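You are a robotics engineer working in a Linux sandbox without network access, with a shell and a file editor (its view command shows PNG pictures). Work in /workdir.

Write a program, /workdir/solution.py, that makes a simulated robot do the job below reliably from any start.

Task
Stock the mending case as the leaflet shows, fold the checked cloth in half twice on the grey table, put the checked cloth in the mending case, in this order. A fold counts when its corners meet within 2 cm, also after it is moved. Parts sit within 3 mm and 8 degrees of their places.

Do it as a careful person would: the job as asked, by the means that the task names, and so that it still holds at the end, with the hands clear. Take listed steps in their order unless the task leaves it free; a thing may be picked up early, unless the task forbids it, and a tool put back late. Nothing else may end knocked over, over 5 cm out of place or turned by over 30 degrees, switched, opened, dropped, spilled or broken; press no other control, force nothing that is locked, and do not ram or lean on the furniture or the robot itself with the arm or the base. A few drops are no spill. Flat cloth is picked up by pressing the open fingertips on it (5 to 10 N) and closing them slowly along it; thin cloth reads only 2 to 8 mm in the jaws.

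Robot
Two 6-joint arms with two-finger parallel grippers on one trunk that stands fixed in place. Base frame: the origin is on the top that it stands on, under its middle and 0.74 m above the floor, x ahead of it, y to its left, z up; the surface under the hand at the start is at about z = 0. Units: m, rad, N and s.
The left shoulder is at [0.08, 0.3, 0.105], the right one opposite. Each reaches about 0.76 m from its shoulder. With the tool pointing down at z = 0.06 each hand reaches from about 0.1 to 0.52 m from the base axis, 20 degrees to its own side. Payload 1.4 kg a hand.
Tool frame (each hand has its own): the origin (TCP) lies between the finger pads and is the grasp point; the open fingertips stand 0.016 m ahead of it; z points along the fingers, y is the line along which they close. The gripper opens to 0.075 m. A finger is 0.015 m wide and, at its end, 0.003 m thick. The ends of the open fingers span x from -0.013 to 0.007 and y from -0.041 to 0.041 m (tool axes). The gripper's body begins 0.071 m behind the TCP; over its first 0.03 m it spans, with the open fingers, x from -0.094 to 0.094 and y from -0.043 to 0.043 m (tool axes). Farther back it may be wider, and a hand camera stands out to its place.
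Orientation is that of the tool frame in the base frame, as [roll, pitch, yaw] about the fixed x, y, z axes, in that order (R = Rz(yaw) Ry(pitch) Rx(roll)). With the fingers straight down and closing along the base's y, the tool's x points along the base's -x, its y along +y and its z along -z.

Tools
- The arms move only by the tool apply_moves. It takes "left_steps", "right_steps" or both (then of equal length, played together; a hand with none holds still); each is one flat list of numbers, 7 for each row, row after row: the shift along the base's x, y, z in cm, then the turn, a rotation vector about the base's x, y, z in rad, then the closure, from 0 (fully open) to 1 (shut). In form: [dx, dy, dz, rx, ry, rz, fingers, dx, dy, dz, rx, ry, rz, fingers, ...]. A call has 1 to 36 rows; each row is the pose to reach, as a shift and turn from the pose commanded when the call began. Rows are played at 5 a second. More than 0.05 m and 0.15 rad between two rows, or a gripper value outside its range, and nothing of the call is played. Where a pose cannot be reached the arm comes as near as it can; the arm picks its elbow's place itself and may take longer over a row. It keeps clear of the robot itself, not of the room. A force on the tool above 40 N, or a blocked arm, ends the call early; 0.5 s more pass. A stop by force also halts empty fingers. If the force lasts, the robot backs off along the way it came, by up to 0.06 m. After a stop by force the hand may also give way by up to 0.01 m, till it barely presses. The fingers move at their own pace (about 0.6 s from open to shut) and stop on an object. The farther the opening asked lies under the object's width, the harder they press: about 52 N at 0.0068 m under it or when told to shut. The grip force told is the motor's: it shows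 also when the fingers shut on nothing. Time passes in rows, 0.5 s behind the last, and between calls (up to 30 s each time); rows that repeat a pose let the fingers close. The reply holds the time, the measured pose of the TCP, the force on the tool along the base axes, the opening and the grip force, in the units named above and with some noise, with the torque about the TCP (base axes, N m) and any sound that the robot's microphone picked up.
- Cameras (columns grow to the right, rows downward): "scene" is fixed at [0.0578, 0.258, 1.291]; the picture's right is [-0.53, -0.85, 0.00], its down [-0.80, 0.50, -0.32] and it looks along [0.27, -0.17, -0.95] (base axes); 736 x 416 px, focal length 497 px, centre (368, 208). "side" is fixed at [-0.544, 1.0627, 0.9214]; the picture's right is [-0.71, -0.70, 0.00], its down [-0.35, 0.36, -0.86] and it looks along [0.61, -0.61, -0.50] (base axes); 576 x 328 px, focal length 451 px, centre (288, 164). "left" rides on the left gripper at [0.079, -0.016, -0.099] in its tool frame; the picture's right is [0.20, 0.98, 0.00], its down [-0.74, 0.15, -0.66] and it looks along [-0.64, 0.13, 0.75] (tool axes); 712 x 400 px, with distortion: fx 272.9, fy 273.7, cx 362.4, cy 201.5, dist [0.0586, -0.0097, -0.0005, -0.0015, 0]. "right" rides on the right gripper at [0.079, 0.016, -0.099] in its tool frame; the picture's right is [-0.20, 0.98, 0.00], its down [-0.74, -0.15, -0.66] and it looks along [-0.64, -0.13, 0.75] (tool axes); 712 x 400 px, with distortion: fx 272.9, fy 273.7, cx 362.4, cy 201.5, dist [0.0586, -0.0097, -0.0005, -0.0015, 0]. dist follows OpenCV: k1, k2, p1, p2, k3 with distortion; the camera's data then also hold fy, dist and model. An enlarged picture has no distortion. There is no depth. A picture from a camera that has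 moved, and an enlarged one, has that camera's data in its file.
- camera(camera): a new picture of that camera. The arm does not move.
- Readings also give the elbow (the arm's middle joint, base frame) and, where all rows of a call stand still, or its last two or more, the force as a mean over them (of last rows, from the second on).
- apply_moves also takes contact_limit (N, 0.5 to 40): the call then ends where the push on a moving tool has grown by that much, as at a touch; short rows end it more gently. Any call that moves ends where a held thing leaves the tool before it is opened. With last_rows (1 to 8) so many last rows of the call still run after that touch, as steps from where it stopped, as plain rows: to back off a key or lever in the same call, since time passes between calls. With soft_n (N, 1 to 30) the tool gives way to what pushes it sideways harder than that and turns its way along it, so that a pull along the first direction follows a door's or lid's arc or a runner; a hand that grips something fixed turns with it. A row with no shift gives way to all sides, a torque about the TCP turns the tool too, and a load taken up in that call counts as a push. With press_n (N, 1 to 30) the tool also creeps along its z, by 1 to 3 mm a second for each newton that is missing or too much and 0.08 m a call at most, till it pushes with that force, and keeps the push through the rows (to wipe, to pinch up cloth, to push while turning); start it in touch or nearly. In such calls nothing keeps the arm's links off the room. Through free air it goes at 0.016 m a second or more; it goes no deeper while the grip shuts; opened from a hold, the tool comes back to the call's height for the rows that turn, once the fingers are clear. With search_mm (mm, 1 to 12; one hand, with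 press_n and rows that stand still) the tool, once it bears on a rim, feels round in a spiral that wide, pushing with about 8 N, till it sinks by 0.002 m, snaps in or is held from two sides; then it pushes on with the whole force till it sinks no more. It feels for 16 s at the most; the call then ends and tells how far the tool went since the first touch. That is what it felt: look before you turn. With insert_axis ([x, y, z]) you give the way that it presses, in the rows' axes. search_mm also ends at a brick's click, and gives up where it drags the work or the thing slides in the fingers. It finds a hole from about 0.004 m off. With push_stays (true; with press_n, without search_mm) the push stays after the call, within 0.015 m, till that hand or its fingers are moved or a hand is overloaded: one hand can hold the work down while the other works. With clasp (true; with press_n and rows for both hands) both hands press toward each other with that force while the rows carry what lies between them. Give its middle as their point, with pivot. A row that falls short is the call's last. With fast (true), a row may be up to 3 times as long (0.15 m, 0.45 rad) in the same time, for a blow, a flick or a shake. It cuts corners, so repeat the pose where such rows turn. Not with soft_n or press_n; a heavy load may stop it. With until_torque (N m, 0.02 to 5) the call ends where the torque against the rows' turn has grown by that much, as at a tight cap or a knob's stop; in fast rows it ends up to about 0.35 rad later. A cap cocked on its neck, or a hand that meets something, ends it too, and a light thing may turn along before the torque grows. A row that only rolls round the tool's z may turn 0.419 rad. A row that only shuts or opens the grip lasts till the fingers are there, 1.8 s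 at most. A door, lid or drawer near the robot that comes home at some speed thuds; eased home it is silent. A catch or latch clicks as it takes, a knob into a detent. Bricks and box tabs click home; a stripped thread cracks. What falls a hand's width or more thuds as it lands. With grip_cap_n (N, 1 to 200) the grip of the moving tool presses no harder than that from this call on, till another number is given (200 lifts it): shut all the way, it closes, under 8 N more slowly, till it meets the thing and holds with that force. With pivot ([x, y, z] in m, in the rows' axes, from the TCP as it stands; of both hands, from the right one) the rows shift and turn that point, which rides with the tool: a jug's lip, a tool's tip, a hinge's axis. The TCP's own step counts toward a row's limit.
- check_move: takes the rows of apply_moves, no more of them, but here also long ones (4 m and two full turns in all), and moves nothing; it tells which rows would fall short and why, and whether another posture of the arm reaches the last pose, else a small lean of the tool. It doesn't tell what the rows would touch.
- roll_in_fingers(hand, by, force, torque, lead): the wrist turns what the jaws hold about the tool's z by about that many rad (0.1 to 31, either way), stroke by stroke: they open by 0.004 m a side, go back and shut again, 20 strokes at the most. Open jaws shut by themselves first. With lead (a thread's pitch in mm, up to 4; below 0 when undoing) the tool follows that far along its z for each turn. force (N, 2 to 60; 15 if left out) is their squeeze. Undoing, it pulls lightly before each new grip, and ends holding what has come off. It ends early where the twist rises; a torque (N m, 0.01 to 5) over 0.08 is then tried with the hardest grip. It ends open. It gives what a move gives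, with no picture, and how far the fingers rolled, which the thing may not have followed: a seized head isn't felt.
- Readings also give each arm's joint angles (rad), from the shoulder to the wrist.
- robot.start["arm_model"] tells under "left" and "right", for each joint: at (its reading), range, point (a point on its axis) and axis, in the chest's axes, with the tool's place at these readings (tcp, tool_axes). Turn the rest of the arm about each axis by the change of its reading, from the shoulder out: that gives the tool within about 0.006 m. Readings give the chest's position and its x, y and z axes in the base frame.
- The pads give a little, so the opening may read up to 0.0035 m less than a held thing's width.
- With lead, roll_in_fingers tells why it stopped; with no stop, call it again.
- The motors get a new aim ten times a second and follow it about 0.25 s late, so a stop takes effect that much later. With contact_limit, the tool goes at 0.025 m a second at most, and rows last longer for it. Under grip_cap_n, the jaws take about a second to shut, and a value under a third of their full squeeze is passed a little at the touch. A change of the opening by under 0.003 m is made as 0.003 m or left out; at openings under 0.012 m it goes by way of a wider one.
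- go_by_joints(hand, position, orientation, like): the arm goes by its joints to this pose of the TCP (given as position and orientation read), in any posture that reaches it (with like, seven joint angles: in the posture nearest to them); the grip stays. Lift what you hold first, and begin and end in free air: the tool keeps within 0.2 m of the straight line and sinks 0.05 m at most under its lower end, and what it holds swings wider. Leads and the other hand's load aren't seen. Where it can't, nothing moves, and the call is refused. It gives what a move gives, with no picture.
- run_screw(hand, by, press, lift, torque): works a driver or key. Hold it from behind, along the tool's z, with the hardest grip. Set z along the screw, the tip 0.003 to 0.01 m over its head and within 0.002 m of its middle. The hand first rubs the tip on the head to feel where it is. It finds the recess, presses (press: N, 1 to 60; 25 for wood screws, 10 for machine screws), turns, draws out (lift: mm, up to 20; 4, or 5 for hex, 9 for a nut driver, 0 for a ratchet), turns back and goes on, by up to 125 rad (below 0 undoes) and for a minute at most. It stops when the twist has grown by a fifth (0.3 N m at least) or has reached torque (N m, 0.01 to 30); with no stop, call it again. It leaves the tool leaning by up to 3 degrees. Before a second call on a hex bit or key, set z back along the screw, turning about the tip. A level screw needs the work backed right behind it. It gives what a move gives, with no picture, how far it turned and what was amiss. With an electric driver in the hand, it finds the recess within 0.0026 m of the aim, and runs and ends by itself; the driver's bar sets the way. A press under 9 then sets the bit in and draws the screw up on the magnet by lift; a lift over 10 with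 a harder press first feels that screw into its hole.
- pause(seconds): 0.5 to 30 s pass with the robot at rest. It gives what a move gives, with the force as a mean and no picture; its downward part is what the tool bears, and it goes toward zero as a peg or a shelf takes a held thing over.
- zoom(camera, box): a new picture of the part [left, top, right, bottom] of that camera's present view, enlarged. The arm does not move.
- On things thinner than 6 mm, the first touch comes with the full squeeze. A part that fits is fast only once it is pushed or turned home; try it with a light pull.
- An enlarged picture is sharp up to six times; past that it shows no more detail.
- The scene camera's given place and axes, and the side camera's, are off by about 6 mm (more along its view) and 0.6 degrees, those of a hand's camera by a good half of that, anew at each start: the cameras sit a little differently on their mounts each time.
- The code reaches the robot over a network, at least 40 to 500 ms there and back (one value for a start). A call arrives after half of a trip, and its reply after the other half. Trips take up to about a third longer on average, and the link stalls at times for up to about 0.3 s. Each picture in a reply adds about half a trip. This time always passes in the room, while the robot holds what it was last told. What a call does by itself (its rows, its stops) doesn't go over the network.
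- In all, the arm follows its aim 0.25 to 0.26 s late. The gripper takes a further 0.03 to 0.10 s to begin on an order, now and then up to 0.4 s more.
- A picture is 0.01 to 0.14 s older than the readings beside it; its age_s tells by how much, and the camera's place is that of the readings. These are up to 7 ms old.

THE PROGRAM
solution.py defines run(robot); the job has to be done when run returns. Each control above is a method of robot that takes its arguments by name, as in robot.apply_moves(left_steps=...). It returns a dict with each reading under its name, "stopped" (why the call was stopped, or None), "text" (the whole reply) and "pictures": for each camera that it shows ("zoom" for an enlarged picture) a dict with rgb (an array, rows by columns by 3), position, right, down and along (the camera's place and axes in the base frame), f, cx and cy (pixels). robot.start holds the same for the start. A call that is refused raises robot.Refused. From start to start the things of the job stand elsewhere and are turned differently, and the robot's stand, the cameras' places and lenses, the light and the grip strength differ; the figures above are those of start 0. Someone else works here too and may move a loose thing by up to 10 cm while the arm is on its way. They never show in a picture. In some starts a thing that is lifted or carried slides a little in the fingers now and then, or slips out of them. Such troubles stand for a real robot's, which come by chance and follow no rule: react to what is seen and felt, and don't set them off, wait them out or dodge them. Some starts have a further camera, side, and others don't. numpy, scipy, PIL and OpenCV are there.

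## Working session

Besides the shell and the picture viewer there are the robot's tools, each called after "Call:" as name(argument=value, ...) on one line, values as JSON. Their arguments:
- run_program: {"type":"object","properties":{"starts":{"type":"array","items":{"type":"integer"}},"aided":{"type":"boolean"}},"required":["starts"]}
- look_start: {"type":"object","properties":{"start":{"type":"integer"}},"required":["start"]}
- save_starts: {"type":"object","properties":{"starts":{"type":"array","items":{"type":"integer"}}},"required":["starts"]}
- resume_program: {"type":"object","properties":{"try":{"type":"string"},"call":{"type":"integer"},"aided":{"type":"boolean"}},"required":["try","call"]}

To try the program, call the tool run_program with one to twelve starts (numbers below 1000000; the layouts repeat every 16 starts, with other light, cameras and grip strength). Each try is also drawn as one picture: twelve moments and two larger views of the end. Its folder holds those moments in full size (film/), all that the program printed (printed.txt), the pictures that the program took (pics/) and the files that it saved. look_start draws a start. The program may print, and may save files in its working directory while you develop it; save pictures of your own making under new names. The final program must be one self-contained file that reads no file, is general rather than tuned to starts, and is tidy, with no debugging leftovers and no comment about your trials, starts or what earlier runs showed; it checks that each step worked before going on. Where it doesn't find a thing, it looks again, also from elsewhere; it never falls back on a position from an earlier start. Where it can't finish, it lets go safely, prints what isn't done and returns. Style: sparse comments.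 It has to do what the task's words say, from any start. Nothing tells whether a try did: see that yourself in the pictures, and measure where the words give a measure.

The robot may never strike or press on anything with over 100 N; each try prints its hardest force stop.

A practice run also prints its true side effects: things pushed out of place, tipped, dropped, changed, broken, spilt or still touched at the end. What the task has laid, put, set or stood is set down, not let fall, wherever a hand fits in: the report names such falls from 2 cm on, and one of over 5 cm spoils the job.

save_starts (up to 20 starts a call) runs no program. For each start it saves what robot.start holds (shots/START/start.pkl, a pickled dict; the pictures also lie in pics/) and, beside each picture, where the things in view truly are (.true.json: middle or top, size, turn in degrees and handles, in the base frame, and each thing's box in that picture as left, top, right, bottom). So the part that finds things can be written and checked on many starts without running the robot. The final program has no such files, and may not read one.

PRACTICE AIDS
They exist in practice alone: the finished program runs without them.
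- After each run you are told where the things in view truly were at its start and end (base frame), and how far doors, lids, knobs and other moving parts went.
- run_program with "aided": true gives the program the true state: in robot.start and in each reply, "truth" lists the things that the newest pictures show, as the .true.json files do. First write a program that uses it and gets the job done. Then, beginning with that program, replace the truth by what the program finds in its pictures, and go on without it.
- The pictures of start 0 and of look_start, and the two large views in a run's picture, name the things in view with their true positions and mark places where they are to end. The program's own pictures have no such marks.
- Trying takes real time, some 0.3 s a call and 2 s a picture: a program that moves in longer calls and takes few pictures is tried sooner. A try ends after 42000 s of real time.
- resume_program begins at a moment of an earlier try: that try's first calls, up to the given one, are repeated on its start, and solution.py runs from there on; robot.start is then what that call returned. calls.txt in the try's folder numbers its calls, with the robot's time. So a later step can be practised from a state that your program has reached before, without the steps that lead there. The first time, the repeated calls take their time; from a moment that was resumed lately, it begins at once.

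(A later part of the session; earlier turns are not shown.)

View /workdir/v/a.png

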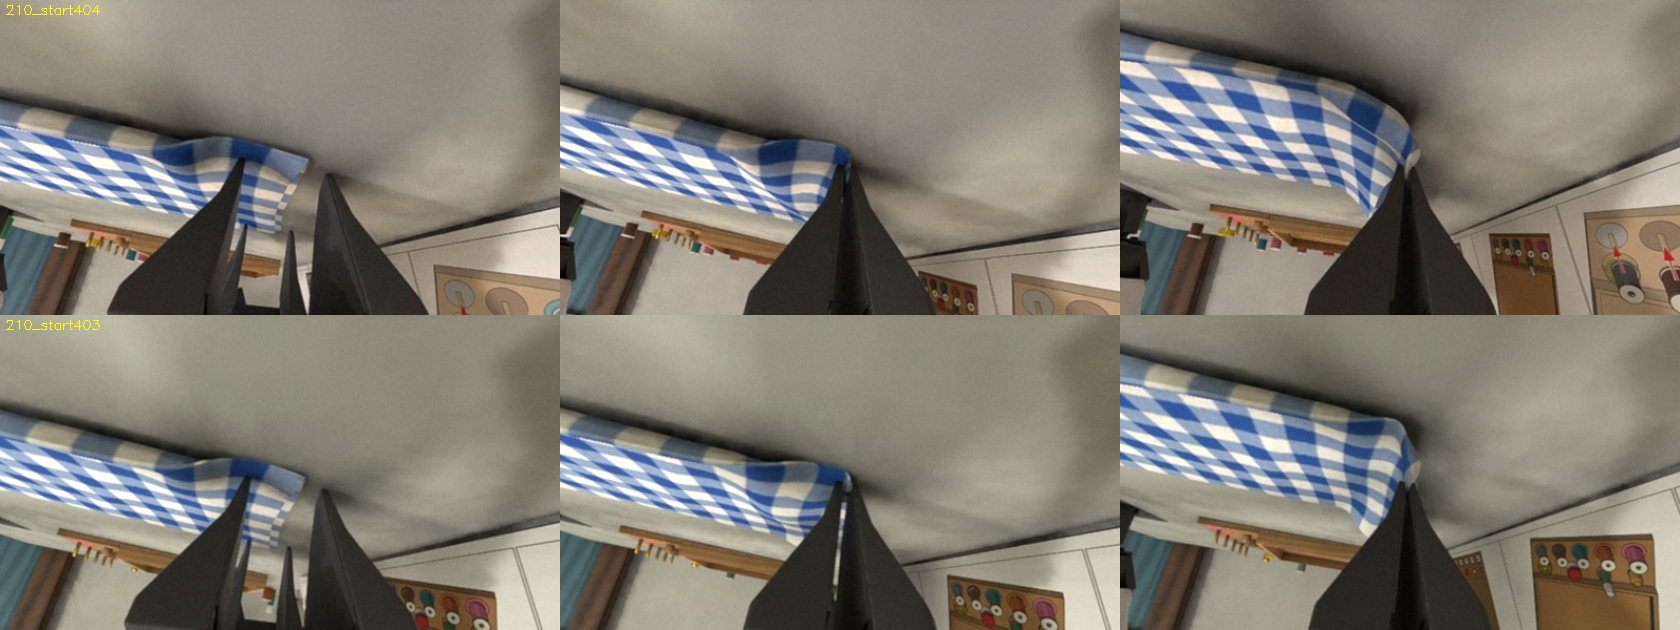

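```bash
cd /workdir; python3 - <<'E'
import glob,json,numpy as np
fs=sorted(glob.glob('runs/215_start624/pics/*_zoom.png'),key=lambda f:int(f.split('/')[-1].split('_')[0]))
for f in fs[-56:]:
    j=json.load(open(f[:-4]+'.json')); print(f.split('/')[-1][:3],round(j['f']),np.round(j['position'],2),np.round(j['along'],2))
E
cat t173.py; ls runs/215_start624 runs/215_start624/film
```

```text
498 730 [ 0.18 -0.16  0.15] [ 0.69 -0.19 -0.7 ]
499 280 [ 0.18 -0.16  0.15] [ 0.69 -0.19 -0.7 ]
502 734 [ 0.18 -0.16  0.15] [ 0.69 -0.2  -0.7 ]
503 280 [ 0.18 -0.16  0.15] [ 0.69 -0.2  -0.7 ]
505 730 [ 0.18 -0.16  0.13] [ 0.69 -0.2  -0.7 ]
506 280 [ 0.18 -0.16  0.13] [ 0.69 -0.2  -0.7 ]
511 280 [ 0.17 -0.16  0.18] [ 0.68 -0.2  -0.7 ]
512 979 [ 0.17 -0.16  0.18] [ 0.68 -0.2  -0.7 ]
517 498 [0.1  0.33 1.29] [ 0.27 -0.24 -0.93]
520 835 [0.1  0.33 1.29] [ 0.27 -0.24 -0.93]
538 806 [0.1  0.33 1.29] [ 0.27 -0.24 -0.93]
547 890 [0.1  0.33 1.29] [ 0.27 -0.24 -0.93]
548 280 [0.3  0.41 0.19] [ 0.16 -0.72 -0.68]
549 280 [ 0.28 -0.07  0.18] [ 0.23  0.72 -0.65]
551 280 [0.3  0.41 0.14] [ 0.07 -0.72 -0.69]
552 280 [ 0.29 -0.06  0.14] [ 0.17  0.72 -0.67]
579 917 [0.1  0.33 1.29] [ 0.27 -0.24 -0.93]
597 929 [0.1  0.33 1.29] [ 0.27 -0.24 -0.93]
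616 944 [0.1  0.33 1.29] [ 0.27 -0.24 -0.93]
627 1324 [0.1  0.33 1.29] [ 0.27 -0.24 -0.93]
628 280 [0.36 0.36 0.1 ] [ 0.27 -0.91 -0.3 ]
629 280 [ 0.43 -0.02  0.1 ] [-0.08  0.96 -0.26]
637 280 [ 0.41 -0.01  0.08] [-0.07  0.98 -0.21]
641 1230 [0.1  0.33 1.29] [ 0.27 -0.24 -0.93]
642 280 [ 0.36 -0.01  0.13] [ 0.06  0.93 -0.35]
647 1240 [0.1  0.33 1.29] [ 0.27 -0.24 -0.93]
648 280 [ 0.28 -0.02  0.08] [ 0.13  0.93 -0.34]
649 280 [ 0.28 -0.02  0.08] [ 0.13  0.93 -0.34]
650 280 [ 0.28 -0.02  0.08] [ 0.13  0.93 -0.34]
653 1240 [0.1  0.33 1.29] [ 0.27 -0.24 -0.93]
654 280 [ 0.25 -0.02  0.08] [ 0.14  0.93 -0.34]
655 280 [ 0.25 -0.02  0.08] [ 0.14  0.93 -0.34]
658 1239 [0.1  0.33 1.29] [ 0.27 -0.24 -0.93]
659 280 [ 0.23 -0.03  0.08] [ 0.16  0.92 -0.34]
660 280 [ 0.23 -0.03  0.08] [ 0.16  0.92 -0.34]
663 1235 [0.1  0.33 1.29] [ 0.27 -0.24 -0.93]
664 280 [ 0.22 -0.03  0.08] [ 0.17  0.92 -0.34]
665 280 [ 0.22 -0.03  0.08] [ 0.17  0.92 -0.34]
676 1233 [0.1  0.33 1.29] [ 0.27 -0.24 -0.93]
677 280 [ 0.24 -0.06  0.18] [ 0.07  0.9  -0.43]
693 1190 [0.1  0.33 1.29] [ 0.27 -0.24 -0.93]
696 830 [0.1  0.33 1.29] [ 0.27 -0.24 -0.93]
710 1190 [0.1  0.33 1.29] [ 0.27 -0.24 -0.93]
711 830 [0.1  0.33 1.29] [ 0.27 -0.24 -0.93]
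718 280 [ 0.41 -0.02  0.12] [ 0.74  0.58 -0.35]
723 830 [0.1  0.33 1.29] [ 0.27 -0.24 -0.93]
725 830 [0.1  0.33 1.29] [ 0.27 -0.24 -0.93]
727 830 [0.1  0.33 1.29] [ 0.27 -0.24 -0.93]
730 830 [0.1  0.33 1.29] [ 0.27 -0.24 -0.93]
732 830 [0.1  0.33 1.29] [ 0.27 -0.24 -0.93]
734 830 [0.1  0.33 1.29] [ 0.27 -0.24 -0.93]
736 830 [0.1  0.33 1.29] [ 0.27 -0.24 -0.93]
738 830 [0.1  0.33 1.29] [ 0.27 -0.24 -0.93]
740 830 [0.1  0.33 1.29] [ 0.27 -0.24 -0.93]
746 1337 [0.1  0.33 1.29] [ 0.27 -0.24 -0.93]
747 830 [0.1  0.33 1.29] [ 0.27 -0.24 -0.93]
import sys,glob,cv2,numpy as np
rows=[]; W=int(sys.argv[1]); H=W*9//16
for spec in sys.argv[2:]:
    run,ns=spec.split(':'); ims=[]
    for n in ns.split(','):
        f=glob.glob(f'runs/{run.replace("/","_start")}/pics/{int(n):03d}_*.png')[0]; im=cv2.resize(cv2.imread(f),(W,H),interpolation=cv2.INTER_AREA); cv2.putText(im,run+' '+n,(5,18),0,.5,(0,255,255),1); ims.append(im)
    rows.append(np.hstack(ims))
cv2.imwrite('v/a.png',np.vstack(rows))
runs/215_start624:
calls.txt
film
film.png
pics
printed.txt
solution.py

runs/215_start624/film:
00_0s.png
01_30s.png
02_74s.png
03_115s.png
04_173s.png
05_245s.png
06_306s.png
07_426s.png
08_588s.png
09_730s.png
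10_859s.png
11_970s.png
```

```bash
cd /workdir; cat > t175.py <<'E'
"""final-build runs: right camera during fold 2 (before pinch, peek, first look, last pull, after stroke)"""
import sys,glob,cv2,json,numpy as np
rows=[]
def pics(run):
    fs=sorted(glob.glob(f'runs/{run.replace("/","_start")}/pics/*_zoom.png'),key=lambda f:int(f.split('/')[-1].split('_')[0]))
    J=[json.load(open(f[:-4]+'.json')) for f in fs]
    k=min(i for i,j in enumerate(J) if j['f']<330 and j['position'][2]<.13 and j['along'][1]<-.8 and j['position'][1]>.05 and j['position'][0]>.3 and i>len(J)*.6)
    return [f for f,j in list(zip(fs,J))[k:] if j['f']<330 and j['position'][2]<.25 and j['along'][1]>.85]
if __name__=='__main__':
  for run in sys.argv[1:]:
    P=pics(run); ims=[]; print(run,[f.split('/')[-1][:3] for f in P])
    for f in (P[0],P[1],P[3],P[-2],P[-1]):
        im=cv2.imread(f)[40:250,110:480]; im=cv2.resize(np.clip(im*(200/np.percentile(im,98)),0,255).astype(np.uint8),(380,216)); cv2.putText(im,run+' '+f.split('/')[-1][:3],(5,14),0,.45,(0,255,255),1); ims.append(im)
    rows.append(np.hstack(ims))
  cv2.imwrite('v/a.png',np.vstack(rows))
E
python3 t175.py 215/624 215/627 215/630 215/633 215/634 215/625
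```

```text
215/624 ['629', '637', '642', '648', '649', '650', '654', '655', '659', '660', '664', '665', '677']
215/627 ['558', '566', '571', '577', '578', '579', '583', '584', '588', '589', '594', '595', '607']
215/630 ['652', '661', '666', '671', '672', '673', '677', '678', '682', '683', '689', '690', '701']
215/633 ['563', '571', '576', '582', '583', '584', '589', '590', '594', '595', '599', '600', '612']
215/634 ['566', '575', '580', '585', '586', '587', '592', '593', '598', '599', '603', '604', '615']
215/625 ['591', '599', '604', '609', '610', '612', '616', '617', '621', '622', '633']
```

View /workdir/v/a.png

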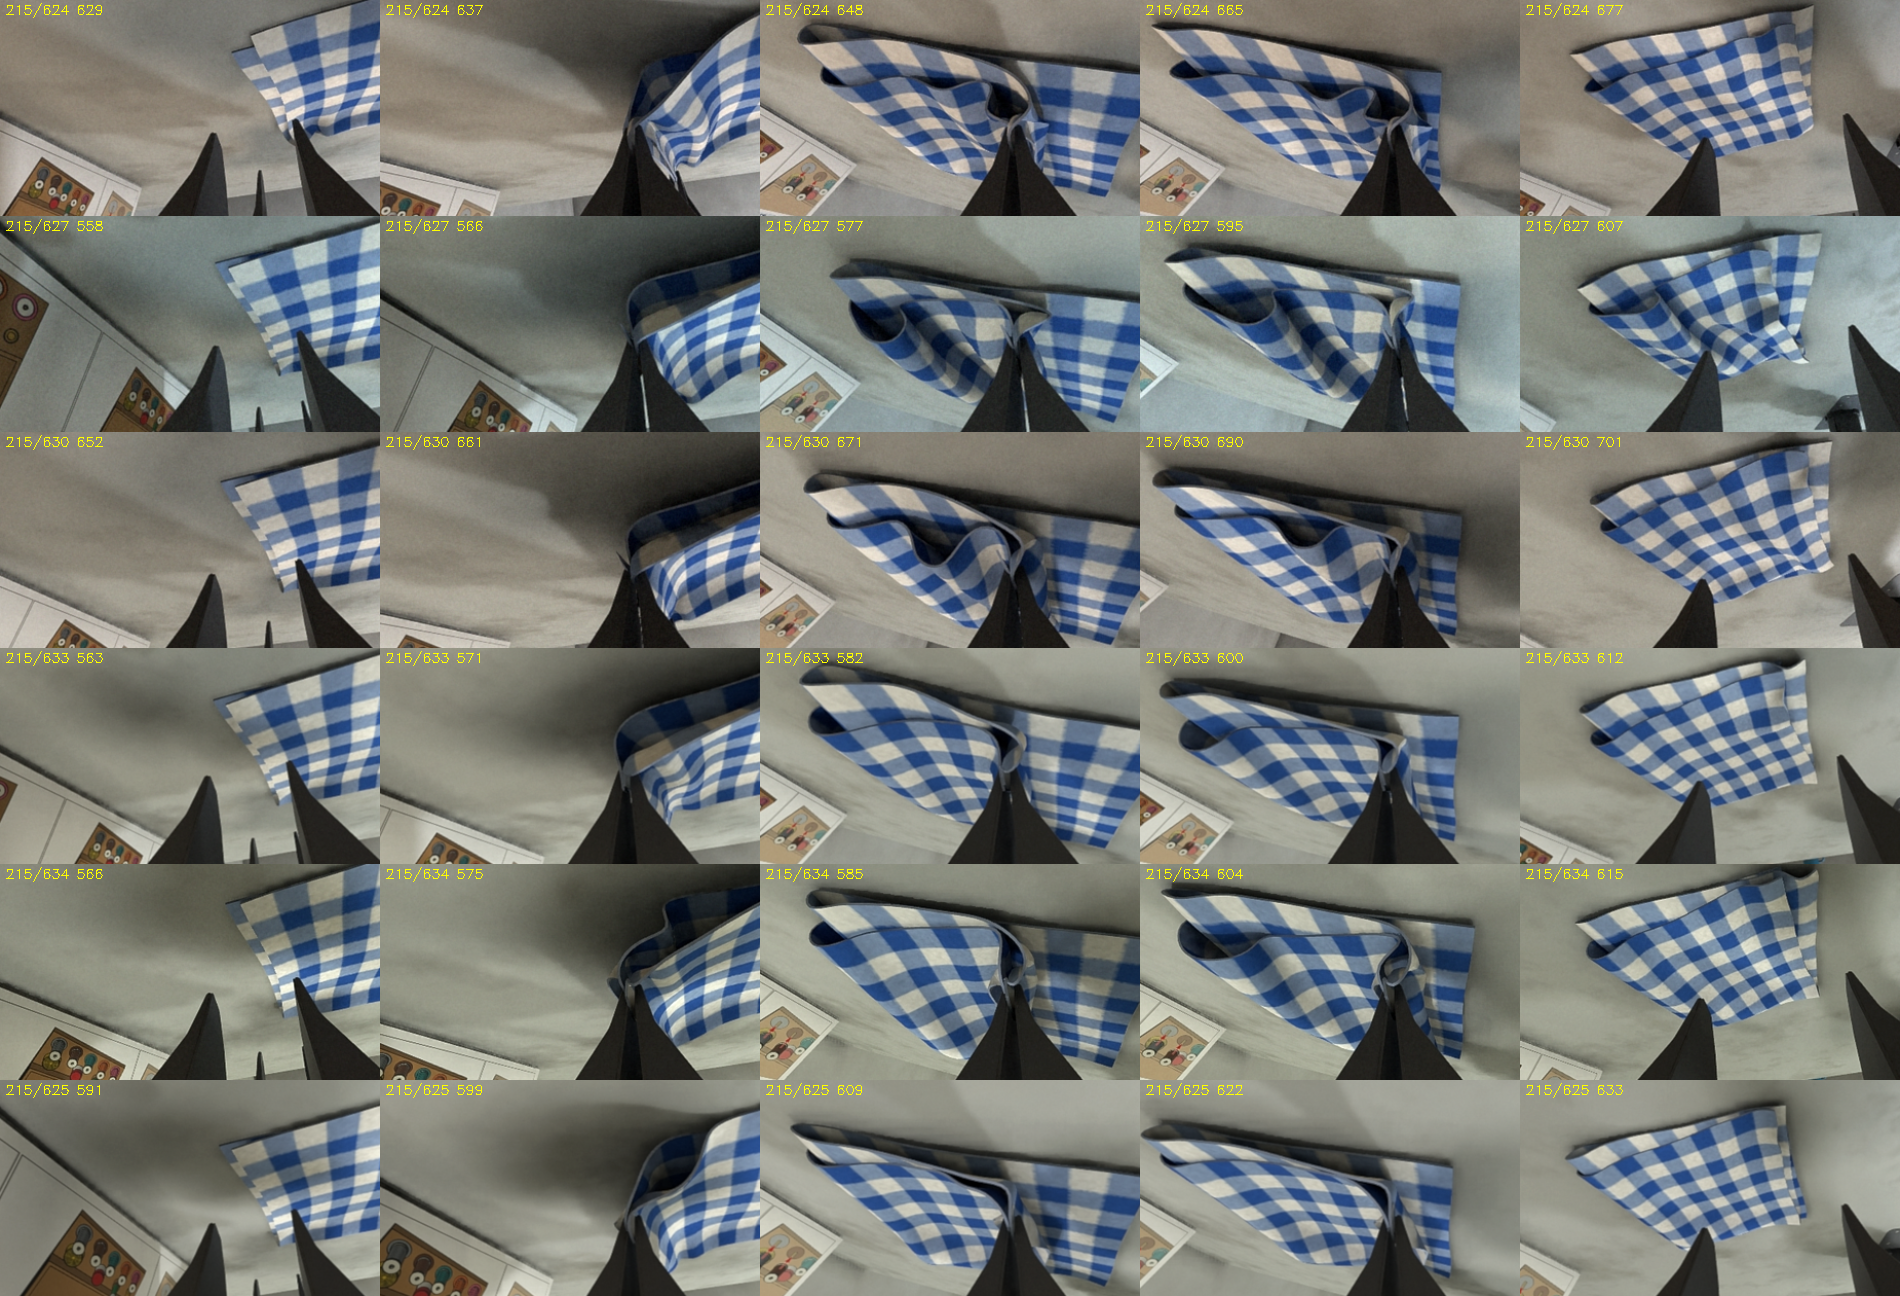

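```bash
cd /workdir; python3 score.py 194 | cut -c1-140; python3 score.py 208 | cut -c1-140; python3 t173.py 480 215/624:637,642,641,647 215/627:566,571,570,576 215/630:661,666,665,670 215/633:571,576,575,581 215/634:575,580,579,584 215/625:599,604,603,608
```

```text
194/600 3D 17.7 flat 13.0 | 01 13 32 13 03 9 12 7 02 12 13 18 | c0-c1 [ 3.  4. 12.] c3-c2 [-1.  6. 12.] c2-c1 [2. 7. 0.] OK
194/601 3D 21.9 flat 18.4 | 01 16 32 13 03 14 12 15 02 18 13 22 | c0-c1 [11.  2. 11.] c3-c2 [ 5.  2. 12.] c2-c1 [ 4. 14.  0.] FAIL
194/602 3D 24.5 flat 20.8 | 01 19 32 17 03 8 12 8 02 25 13 12 | c0-c1 [ -7. -11.  14.] c3-c2 [ -7. -13.   8.] c2-c1 [5. 6. 1.] FAIL
194/603 3D 29.9 flat 28.2 | 01 23 32 10 03 23 12 8 02 30 13 9 | c0-c1 [ -8. -19.  11.] c3-c2 [ 1. -7.  7.] c2-c1 [3. 7. 1.] FAIL
194/604 3D 16.1 flat 11.7 | 01 14 32 12 03 11 12 6 02 15 13 16 | c0-c1 [ 2.  1. 14.] c3-c2 [ 2.  5. 11.] c2-c1 [2. 6. 0.] OK
194/605 3D 29.1 flat 25.5 | 01 21 32 6 03 27 12 13 02 29 13 15 | c0-c1 [-14.  -6.  14.] c3-c2 [-1.  1.  6.] c2-c1 [ 4. 12.  0.] FAIL
194/606 3D 13.2 flat 8.2 | 01 13 32 11 03 8 12 4 02 13 13 13 | c0-c1 [ 2. -5. 12.] c3-c2 [ 6. -1.  9.] c2-c1 [0. 3. 2.] OK
194/607 3D 20.0 flat 16.8 | 01 14 32 17 03 3 12 9 02 20 13 12 | c0-c1 [ 0. -8. 12.] c3-c2 [ -5. -13.  10.] c2-c1 [5. 8. 1.] FAIL
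194/608 3D 28.9 flat 28.4 | 01 29 32 26 03 3 12 4 02 28 13 27 | c0-c1 [ 5. 28.  5.] c3-c2 [ 0. 26.  3.] c2-c1 [3. 0. 2.] FAIL
194/609 3D 17.0 flat 12.0 | 01 13 32 11 03 8 12 10 02 17 13 12 | c0-c1 [ 4. -3. 12.] c3-c2 [ 0. -4. 10.] c2-c1 [5. 9. 0.] OK
194/610 3D 32.6 flat 29.2 | 01 33 32 27 03 15 12 4 02 30 13 30 | c0-c1 [15. 21. 20.] c3-c2 [12. 23.  6.] c2-c1 [-1.  4.  1.] FAIL
194/611 3D 15.7 flat 12.0 | 01 11 32 10 03 10 12 8 02 12 13 16 | c0-c1 [ 0.  2. 11.] c3-c2 [-2.  5.  9.] c2-c1 [3. 7. 1.] OK
208/612 3D 15.8 flat 10.3 | 01 14 32 11 03 8 12 9 02 14 13 16 | c0-c1 [ 4.  1. 13.] c3-c2 [ 5.  0. 10.] c2-c1 [0. 9. 2.] OK
208/613 3D 16.6 flat 9.9 | 01 17 32 14 03 3 12 10 02 16 13 14 | c0-c1 [ 4.  2. 16.] c3-c2 [-5. -4. 13.] c2-c1 [7. 7. 1.] OK
208/614 3D 15.0 flat 10.2 | 01 12 32 10 03 9 12 9 02 15 13 14 | c0-c1 [ 4. -1. 11.] c3-c2 [ 3. -1. 10.] c2-c1 [2. 9. 0.] OK
208/615 3D 14.6 flat 9.1 | 01 12 32 11 03 6 12 9 02 13 13 15 | c0-c1 [ 2.  2. 12.] c3-c2 [ 1. -1. 11.] c2-c1 [1. 9. 1.] OK
208/616 3D 13.7 flat 8.2 | 01 12 32 8 03 9 12 6 02 14 13 11 | c0-c1 [-2. -2. 12.] c3-c2 [0. 0. 8.] c2-c1 [0. 6. 1.] OK
208/617 3D 29.0 flat 28.2 | 01 14 32 27 03 29 12 9 02 9 13 27 | c0-c1 [-11.  -4.   7.] c3-c2 [ 6. 22. 14.] c2-c1 [-9.  1.  0.] FAIL
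208/618 3D 26.2 flat 22.2 | 01 26 32 16 03 18 12 6 02 26 13 18 | c0-c1 [-18. -13.  14.] c3-c2 [-7.  0. 14.] c2-c1 [-4.  4.  0.] FAIL
208/619 3D 21.9 flat 19.0 | 01 17 32 17 03 5 12 8 02 22 13 13 | c0-c1 [  7. -10.  12.] c3-c2 [  4. -13.  10.] c2-c1 [1. 8. 1.] FAIL
208/620 3D 25.6 flat 23.1 | 01 22 32 19 03 8 12 5 02 26 13 15 | c0-c1 [-17.  -6.  12.] c3-c2 [-17.  -7.   5.] c2-c1 [5. 1. 1.] FAIL
208/621 3D 26.3 flat 24.3 | 01 20 32 18 03 12 12 8 02 26 13 15 | c0-c1 [  6. -16.  11.] c3-c2 [ -1. -13.  13.] c2-c1 [2. 8. 1.] FAIL
208/622 3D 20.1 flat 17.5 | 01 14 32 15 03 7 12 8 02 20 13 9 | c0-c1 [ -2. -10.  10.] c3-c2 [ -8. -10.   7.] c2-c1 [5. 6. 0.] FAIL
208/623 3D 32.1 flat 32.0 | 01 20 32 15 03 32 12 9 02 26 13 20 | c0-c1 [-15.  -8.  11.] c3-c2 [ 8.  3. 12.] c2-c1 [2. 9. 1.] FAIL
```

View /workdir/v/a.png

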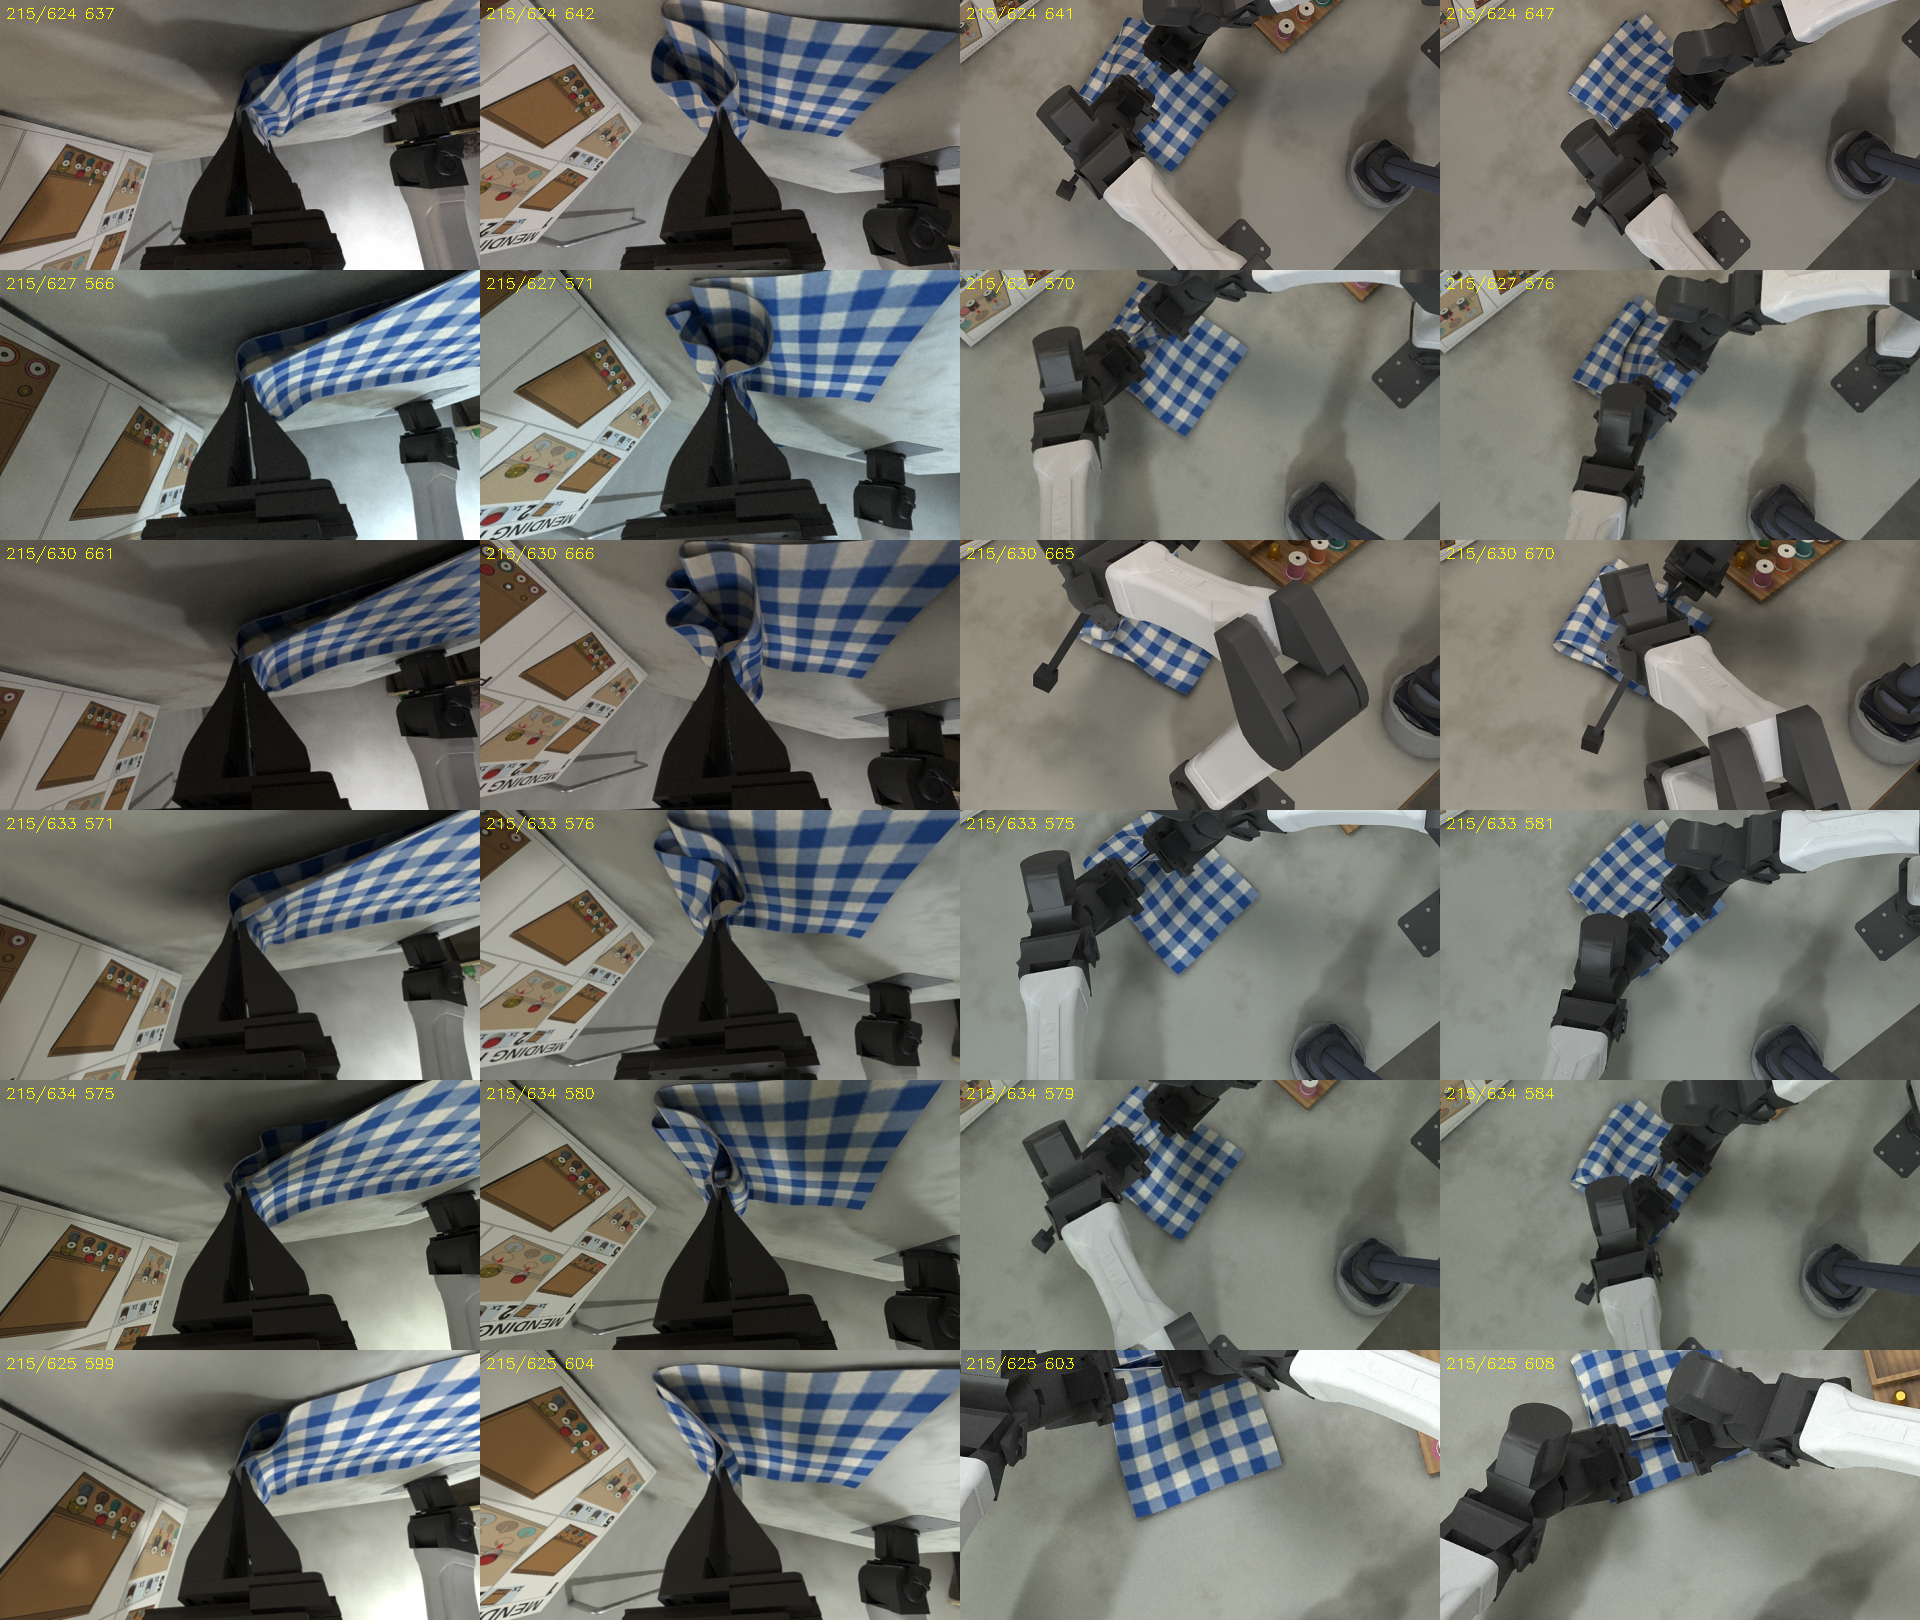

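```bash
cd /workdir; cat > t235.py <<'E'
"""the right camera at 'low' in fold 2, finals and dev runs"""
import sys,glob,cv2,json,re,os,numpy as np
from t175 import pics
ims=[]
for run in sys.argv[1:]:
  for d in sorted(glob.glob(f'runs/{run}_start*')):
    name=d[5:].replace('_start','/')
    try:
        P=pics(name); J=[json.load(open(f[:-4]+'.json')) for f in P]
        f=[f for f,j in zip(P,J) if .115<j['position'][2]<.15 and j['along'][2]<-.27][0]
    except Exception as e: print(name,e); continue
    im=cv2.imread(f)[0:220,220:500]; im=cv2.resize(np.clip(im*(200/np.percentile(im,98)),0,255).astype(np.uint8),(224,176)); cv2.putText(im,name,(5,170),0,.5,(0,255,255),1); ims.append(im)
ims+=[ims[0]*0]*(-len(ims)%8)
cv2.imwrite('v/a.png',np.vstack([np.hstack(ims[i:i+8]) for i in range(0,len(ims),8)]))
E
python3 t235.py 215 214 211 208
```

```text
215/631 list index out of range
214/2 min() iterable argument is empty
214/400 min() iterable argument is empty
214/401 min() iterable argument is empty
214/403 min() iterable argument is empty
214/404 min() iterable argument is empty
214/405 min() iterable argument is empty
214/406 min() iterable argument is empty
214/408 min() iterable argument is empty
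214/409 min() iterable argument is empty
214/412 min() iterable argument is empty
214/414 min() iterable argument is empty
214/415 min() iterable argument is empty
211/400 min() iterable argument is empty
211/401 min() iterable argument is empty
211/403 min() iterable argument is empty
211/404 min() iterable argument is empty
211/405 min() iterable argument is empty
211/406 min() iterable argument is empty
211/408 min() iterable argument is empty
211/409 min() iterable argument is empty
211/410 min() iterable argument is empty
211/412 min() iterable argument is empty
211/414 min() iterable argument is empty
211/415 min() iterable argument is empty
```

View /workdir/v/a.png

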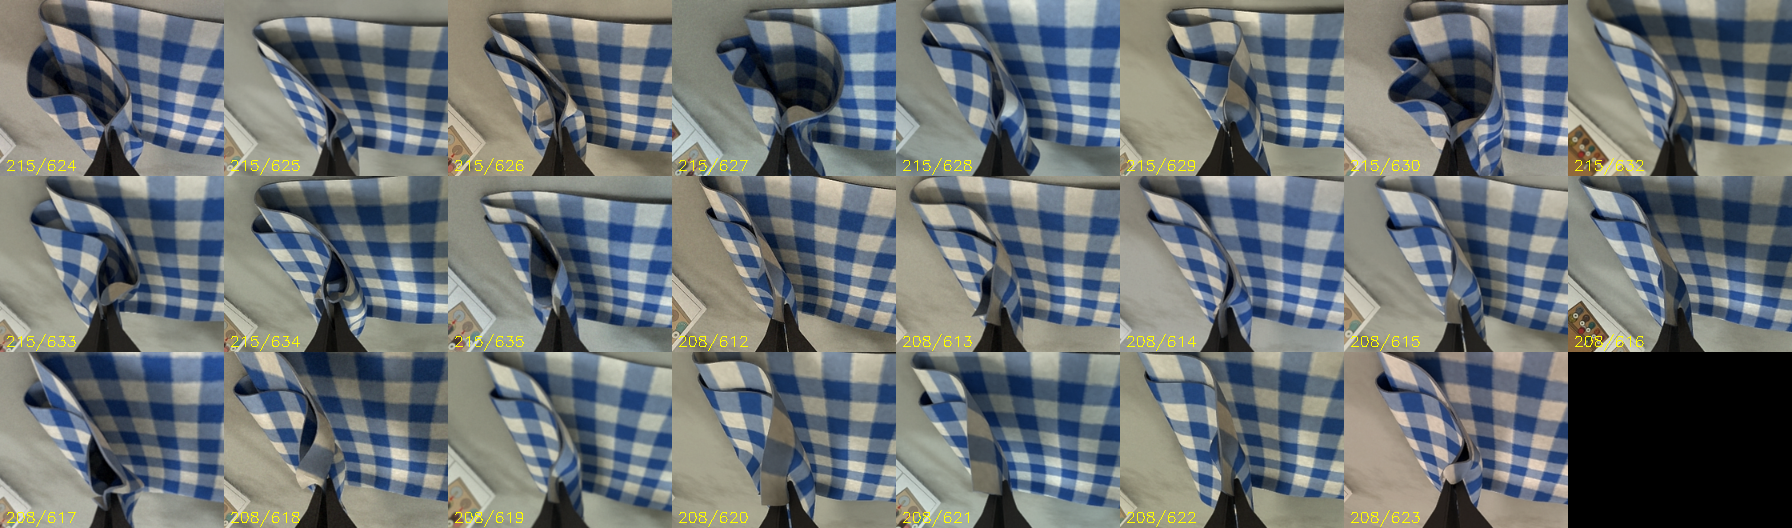

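```bash
cd /workdir; cat t223.py; diff <(sed -n '/^class SecondFold/,/^TOW_PATH/p' old/solution_208.py) <(sed -n '/^class SecondFold/,/^TOW_PATH/p' solution.py) | head -60; sed -n '/    def make/,/return Sheet/p' old/solution_208.py | head -50; grep -A3 "now low" runs/214_start400/log.txt | cut -c1-200
```

```text
"""t223.py CAM FROM TO idx,idx RUN/START...: views of one camera between two states"""
from devlib import *
import re,os
cam,a,b,idx=sys.argv[1:5]; rows=[]
for name in sys.argv[5:]:
    name=name.replace('/','_start'); t=open(f'runs/{name}/log.txt').read()
    N=lambda k,d:int((re.findall(rf'(\d+) \d+s +STATE {k}',t) or [d])[-1])
    R=[v for v in runviews(name) if v['camera']==cam and N(a,0)<v['n']<=N(b,9999)]
    print(name,[v['who'][-1][:7] for v in R]); ims=[]; I=[int(i) for i in idx.split(',')]; W=min(1900//len(I),560)
    for i in I:
        im=cv2.imread(R[min(i,len(R)-1)]['file'])
        if cam!='scene': im=im[0:300,90:620]
        im=cv2.resize(np.clip(im*(220/np.percentile(im,98)),0,255).astype(np.uint8),(W,W*9//16),interpolation=cv2.INTER_AREA); ims.append(im)
    cv2.putText(ims[0],name,(5,14),0,.45,(0,255,255),1); rows.append(np.hstack(ims))
cv2.imwrite('v/a.png',np.vstack(rows))
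3,4c3,4
<     LAYERS, INSETS, DEPTHS, SPLAYS, STRETCH = 2, (.028, .030), (.024, .0288), (.6, .55), .005
<     FORCE, LEAD, PUSH, FARTHEST = 14, .005, 2, 0
---
>     PINCH_AT, INSETS, SPLAYS, FORCE = 0, (.028, .025), (.6, .55), 14
>     DEPTHS, PUSHES = (.024, .028), (2, 2.5)
11c11,14
<     def corner_in(self, views, arm, along, reach):
---
>     def overview(self):
>         return self.rig.look(np.vstack([corner + grid([-.1, .1], [-.1, .1], [0]) for corner in self.corners.values()]))
> 
>     def see_corners(self, arms, toward):
13,20c16,23
<         if arm is self.rig.right:
<             return super().corner_in(views, arm, along, reach)
<         corner = find_corner(views, self.corners[arm], along, self.inward(arm), reach, turned=False)
<         return None if corner is None else corner - .013 * self.inward(arm)
< 
<     def see_corners(self, arms, toward, reach=.03):
<         super().see_corners(arms, toward, reach)
<         if self.rig.left in arms and abs(self.spacing() - CLOTH / 2) > .04:
---
>         overview, left = self.overview(), self.rig.left
>         for arm in arms:
>             corner = find_corner([arm.look(), overview], self.corners[arm], toward * self.onward, self.inward(arm),
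>                                  turned=arm is not left)
>             if corner is None:
>                 raise Trouble('a corner of the cloth is not where it should be')
>             self.corners[arm] = corner - .013 * (arm is left) * self.inward(arm)
>         if left in arms and abs(self.spacing() - CLOTH / 2) > .04:
22a26,56
>     def pinch(self, arms, attempt):
>         """Gather the edge between one fingertip on the cloth and one that sweeps in, a step lower, from beside it."""
>         depths, pushes = self.by_hand(np.add(self.DEPTHS, .002 * attempt)), self.by_hand(self.PUSHES)
>         opening = max(depths.values()) + .008
> 
>         def tool(arm, height, gap):
>             return self.tool(arm, depths[arm], height, -.0022 / max(gap, .025), -gap)
> 
>         def pressed(arm, gap):
>             return arm.pressing(shifted(tool(arm, 0, gap), .005 * self.onward), self.FORCE, pushes[arm] * self.onward)
> 
>         for arm in arms:
>             arm.set_opening(opening)
>         self.rig.carry({arm: [tool(arm, .04, opening)] for arm in arms})
>         self.see_corners(arms, 1)
>         self.within_reach()
>         for arm in arms:
>             arm.settle(tool(arm, .012, opening))
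>         self.press({arm: tool(arm, 0, opening) for arm in arms})
>         self.rig.play({arm: ([pressed(arm, opening)], None) for arm in arms})
>         squeeze(self.rig, arms, pressed, opening)
>         self.rig.carry({arm: [shifted(arm.tool, height * Z) for height in (0, .012)] for arm in arms}, .006)
> 
>     def pin_and_open(self, onward, toward, opening, arms):
>         """Hold the cloth down with one finger while the other one opens, a little higher, onward or back."""
>         openings = np.r_[0, 0, np.linspace(0, opening, 7)]
>         forces = np.minimum(2 * np.arange(9), PIN_FORCE)
>         self.rig.play({arm: ([arm.pressing(self.tool(arm, onward + min(toward, 0) * gap, 0, -.07 * toward, gap), force)
    def make(self, beside):
        self.take_up()
        self.go((.02, .08, .1), (.02, .16, .4))
        self.square_up(beside + [.47, .19, 0], -X)
        self.go((.01, .27, .8), (.01, .34, 1.1), (.01, .34, 1.1))
        self.rig.call('pause', seconds=4)
        self.splays = dict(zip(self.arms, self.SPLAYS))
        self.go((.02, .322, 1.05), (.075, .29, .8), (.2, .16, .3))
        self.shift_corners(.045)
        self.go((.115, .12, .1), (.06, .06))
        short = self.SHORT
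        self.aim_at_other_end()
        arc = [(short + back, height) for back, height in ((.028, .06), (.011, .032), (.009, .03))]
        self.go(arc[0], arc[1], arc[1])
        self.aim_at_other_end()
        self.go(arc[2], (short + .002, .012))
        self.settle(short, .007)
        gaps = np.array([.008, .02, .035, .05, .05])
        self.rig.play({arm: ([self.tool(arm, short - .85 * gap, .008, 0, gap) for gap in gaps], gaps) for arm in self.arms})
        self.go((short - .044, .04, 0, .05), step=.008)
        self.go(*[(short - .007, .04)] * 2, opening=0)
        self.settle(short - .007, .022)
        pat = (.016, 0), (.012, 1), (.008, 2), (.004, 3), (.002, 4), (.002, 4), (.002, 0), (.01, 0)
        self.rig.play({arm: ([arm.pressing(self.tool(arm, short - .014 + height / 3, height), force)
                              for height, force in pat], None) for arm in self.arms})
        self.leave()
        return Sheet(pose(np.mean([*self.corners.values()], 0) - CLOTH / 4 * X), [CLOTH / 2, CLOTH])
    def make(self, beside):
        self.take_up()
        self.go(self.LIFT)
        held = np.mean([*self.corners.values()], 0)
        middle = held + (.28 - held[0]) / self.onward[0] * self.onward
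        self.square_up(middle + max(beside[1] + .13 - middle[1], 0) * Y, self.onward)
        self.go(*self.HIGH)
        self.splays = dict(zip(self.arms, (.68, .44)))
        self.go(*self.DOWN)
        self.shift_corners(.04)
        self.track_lying_end(.05, lag=0)
        self.insets[self.rig.left] -= .002
        self.go(*self.NEAR)
        landing = self.pull_to_end()
        self.settle(landing, .01, self.TILT)
        self.stroke_open(landing)
        self.leave()
        return Sheet(pose(self.corners[self.rig.right] + CLOTH / 4 * (X + Y)), [CLOTH / 2, CLOTH / 2])
157 295s  now low 379,92,80 260,65,1 257,63,3 374,99,86 | 349,224,78 375,112,73
158 295s     view 34 left dev_look
159 295s     view 35 right dev_look
160 295s     view 36 scene overview
```

```bash
cd /workdir; grep -n "def square_up" -A6 old/solution_208.py; cat > t236.py <<'E'
"""t236.py WORD CAM REGEX: dev runs, the view after 'now WORD'"""
import sys; word,cam=sys.argv[1:3]; sys.argv=[sys.argv[0]]+sys.argv[3:]
from t193 import rows,M
from devlib import *
import re
ims=[]
for r in rows:
    name=r['name'].replace('/','_start'); t=open(f'runs/{name}/log.txt').read()
    n=int(re.findall(rf'(\d+) \d+s +now {word}',t)[-1])
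    V=[v for v in runviews(name) if v['camera']==cam and v['n']>n]
    a=r['a']-r['a'][3]
    im=cv2.imread(V[0]['file'])[0:220,220:500]; im=cv2.resize(np.clip(im*(200/np.percentile(im,98)),0,255).astype(np.uint8),(210,165)); cv2.putText(im,'%s M%.0f %.0f %.0f %.0f'%(r['name'],M(r['a']),*a[:3,0]),(2,160),0,.42,(0,255,255),1); ims.append(im)
ims+=[ims[0]*0]*(-len(ims)%9)
cv2.imwrite('v/a.png',np.vstack([np.hstack(ims[i:i+9]) for i in range(0,len(ims),9)]))
E
python3 t236.py low right '21[0-4]_'
```

```text
2080:    def square_up(self, middle, onward):
2081-        spacing, self.onward = self.spacing() + self.STRETCH, onward
2082-        self.corners = {arm: middle - spacing / 2 * self.inward(arm) for arm in self.arms}
2083-
2084-    def within_reach(self):
2085-        """Splay the hands as far as they need to reach their corners; returns whether that is enough."""
2086-        for arm in self.arms:
```

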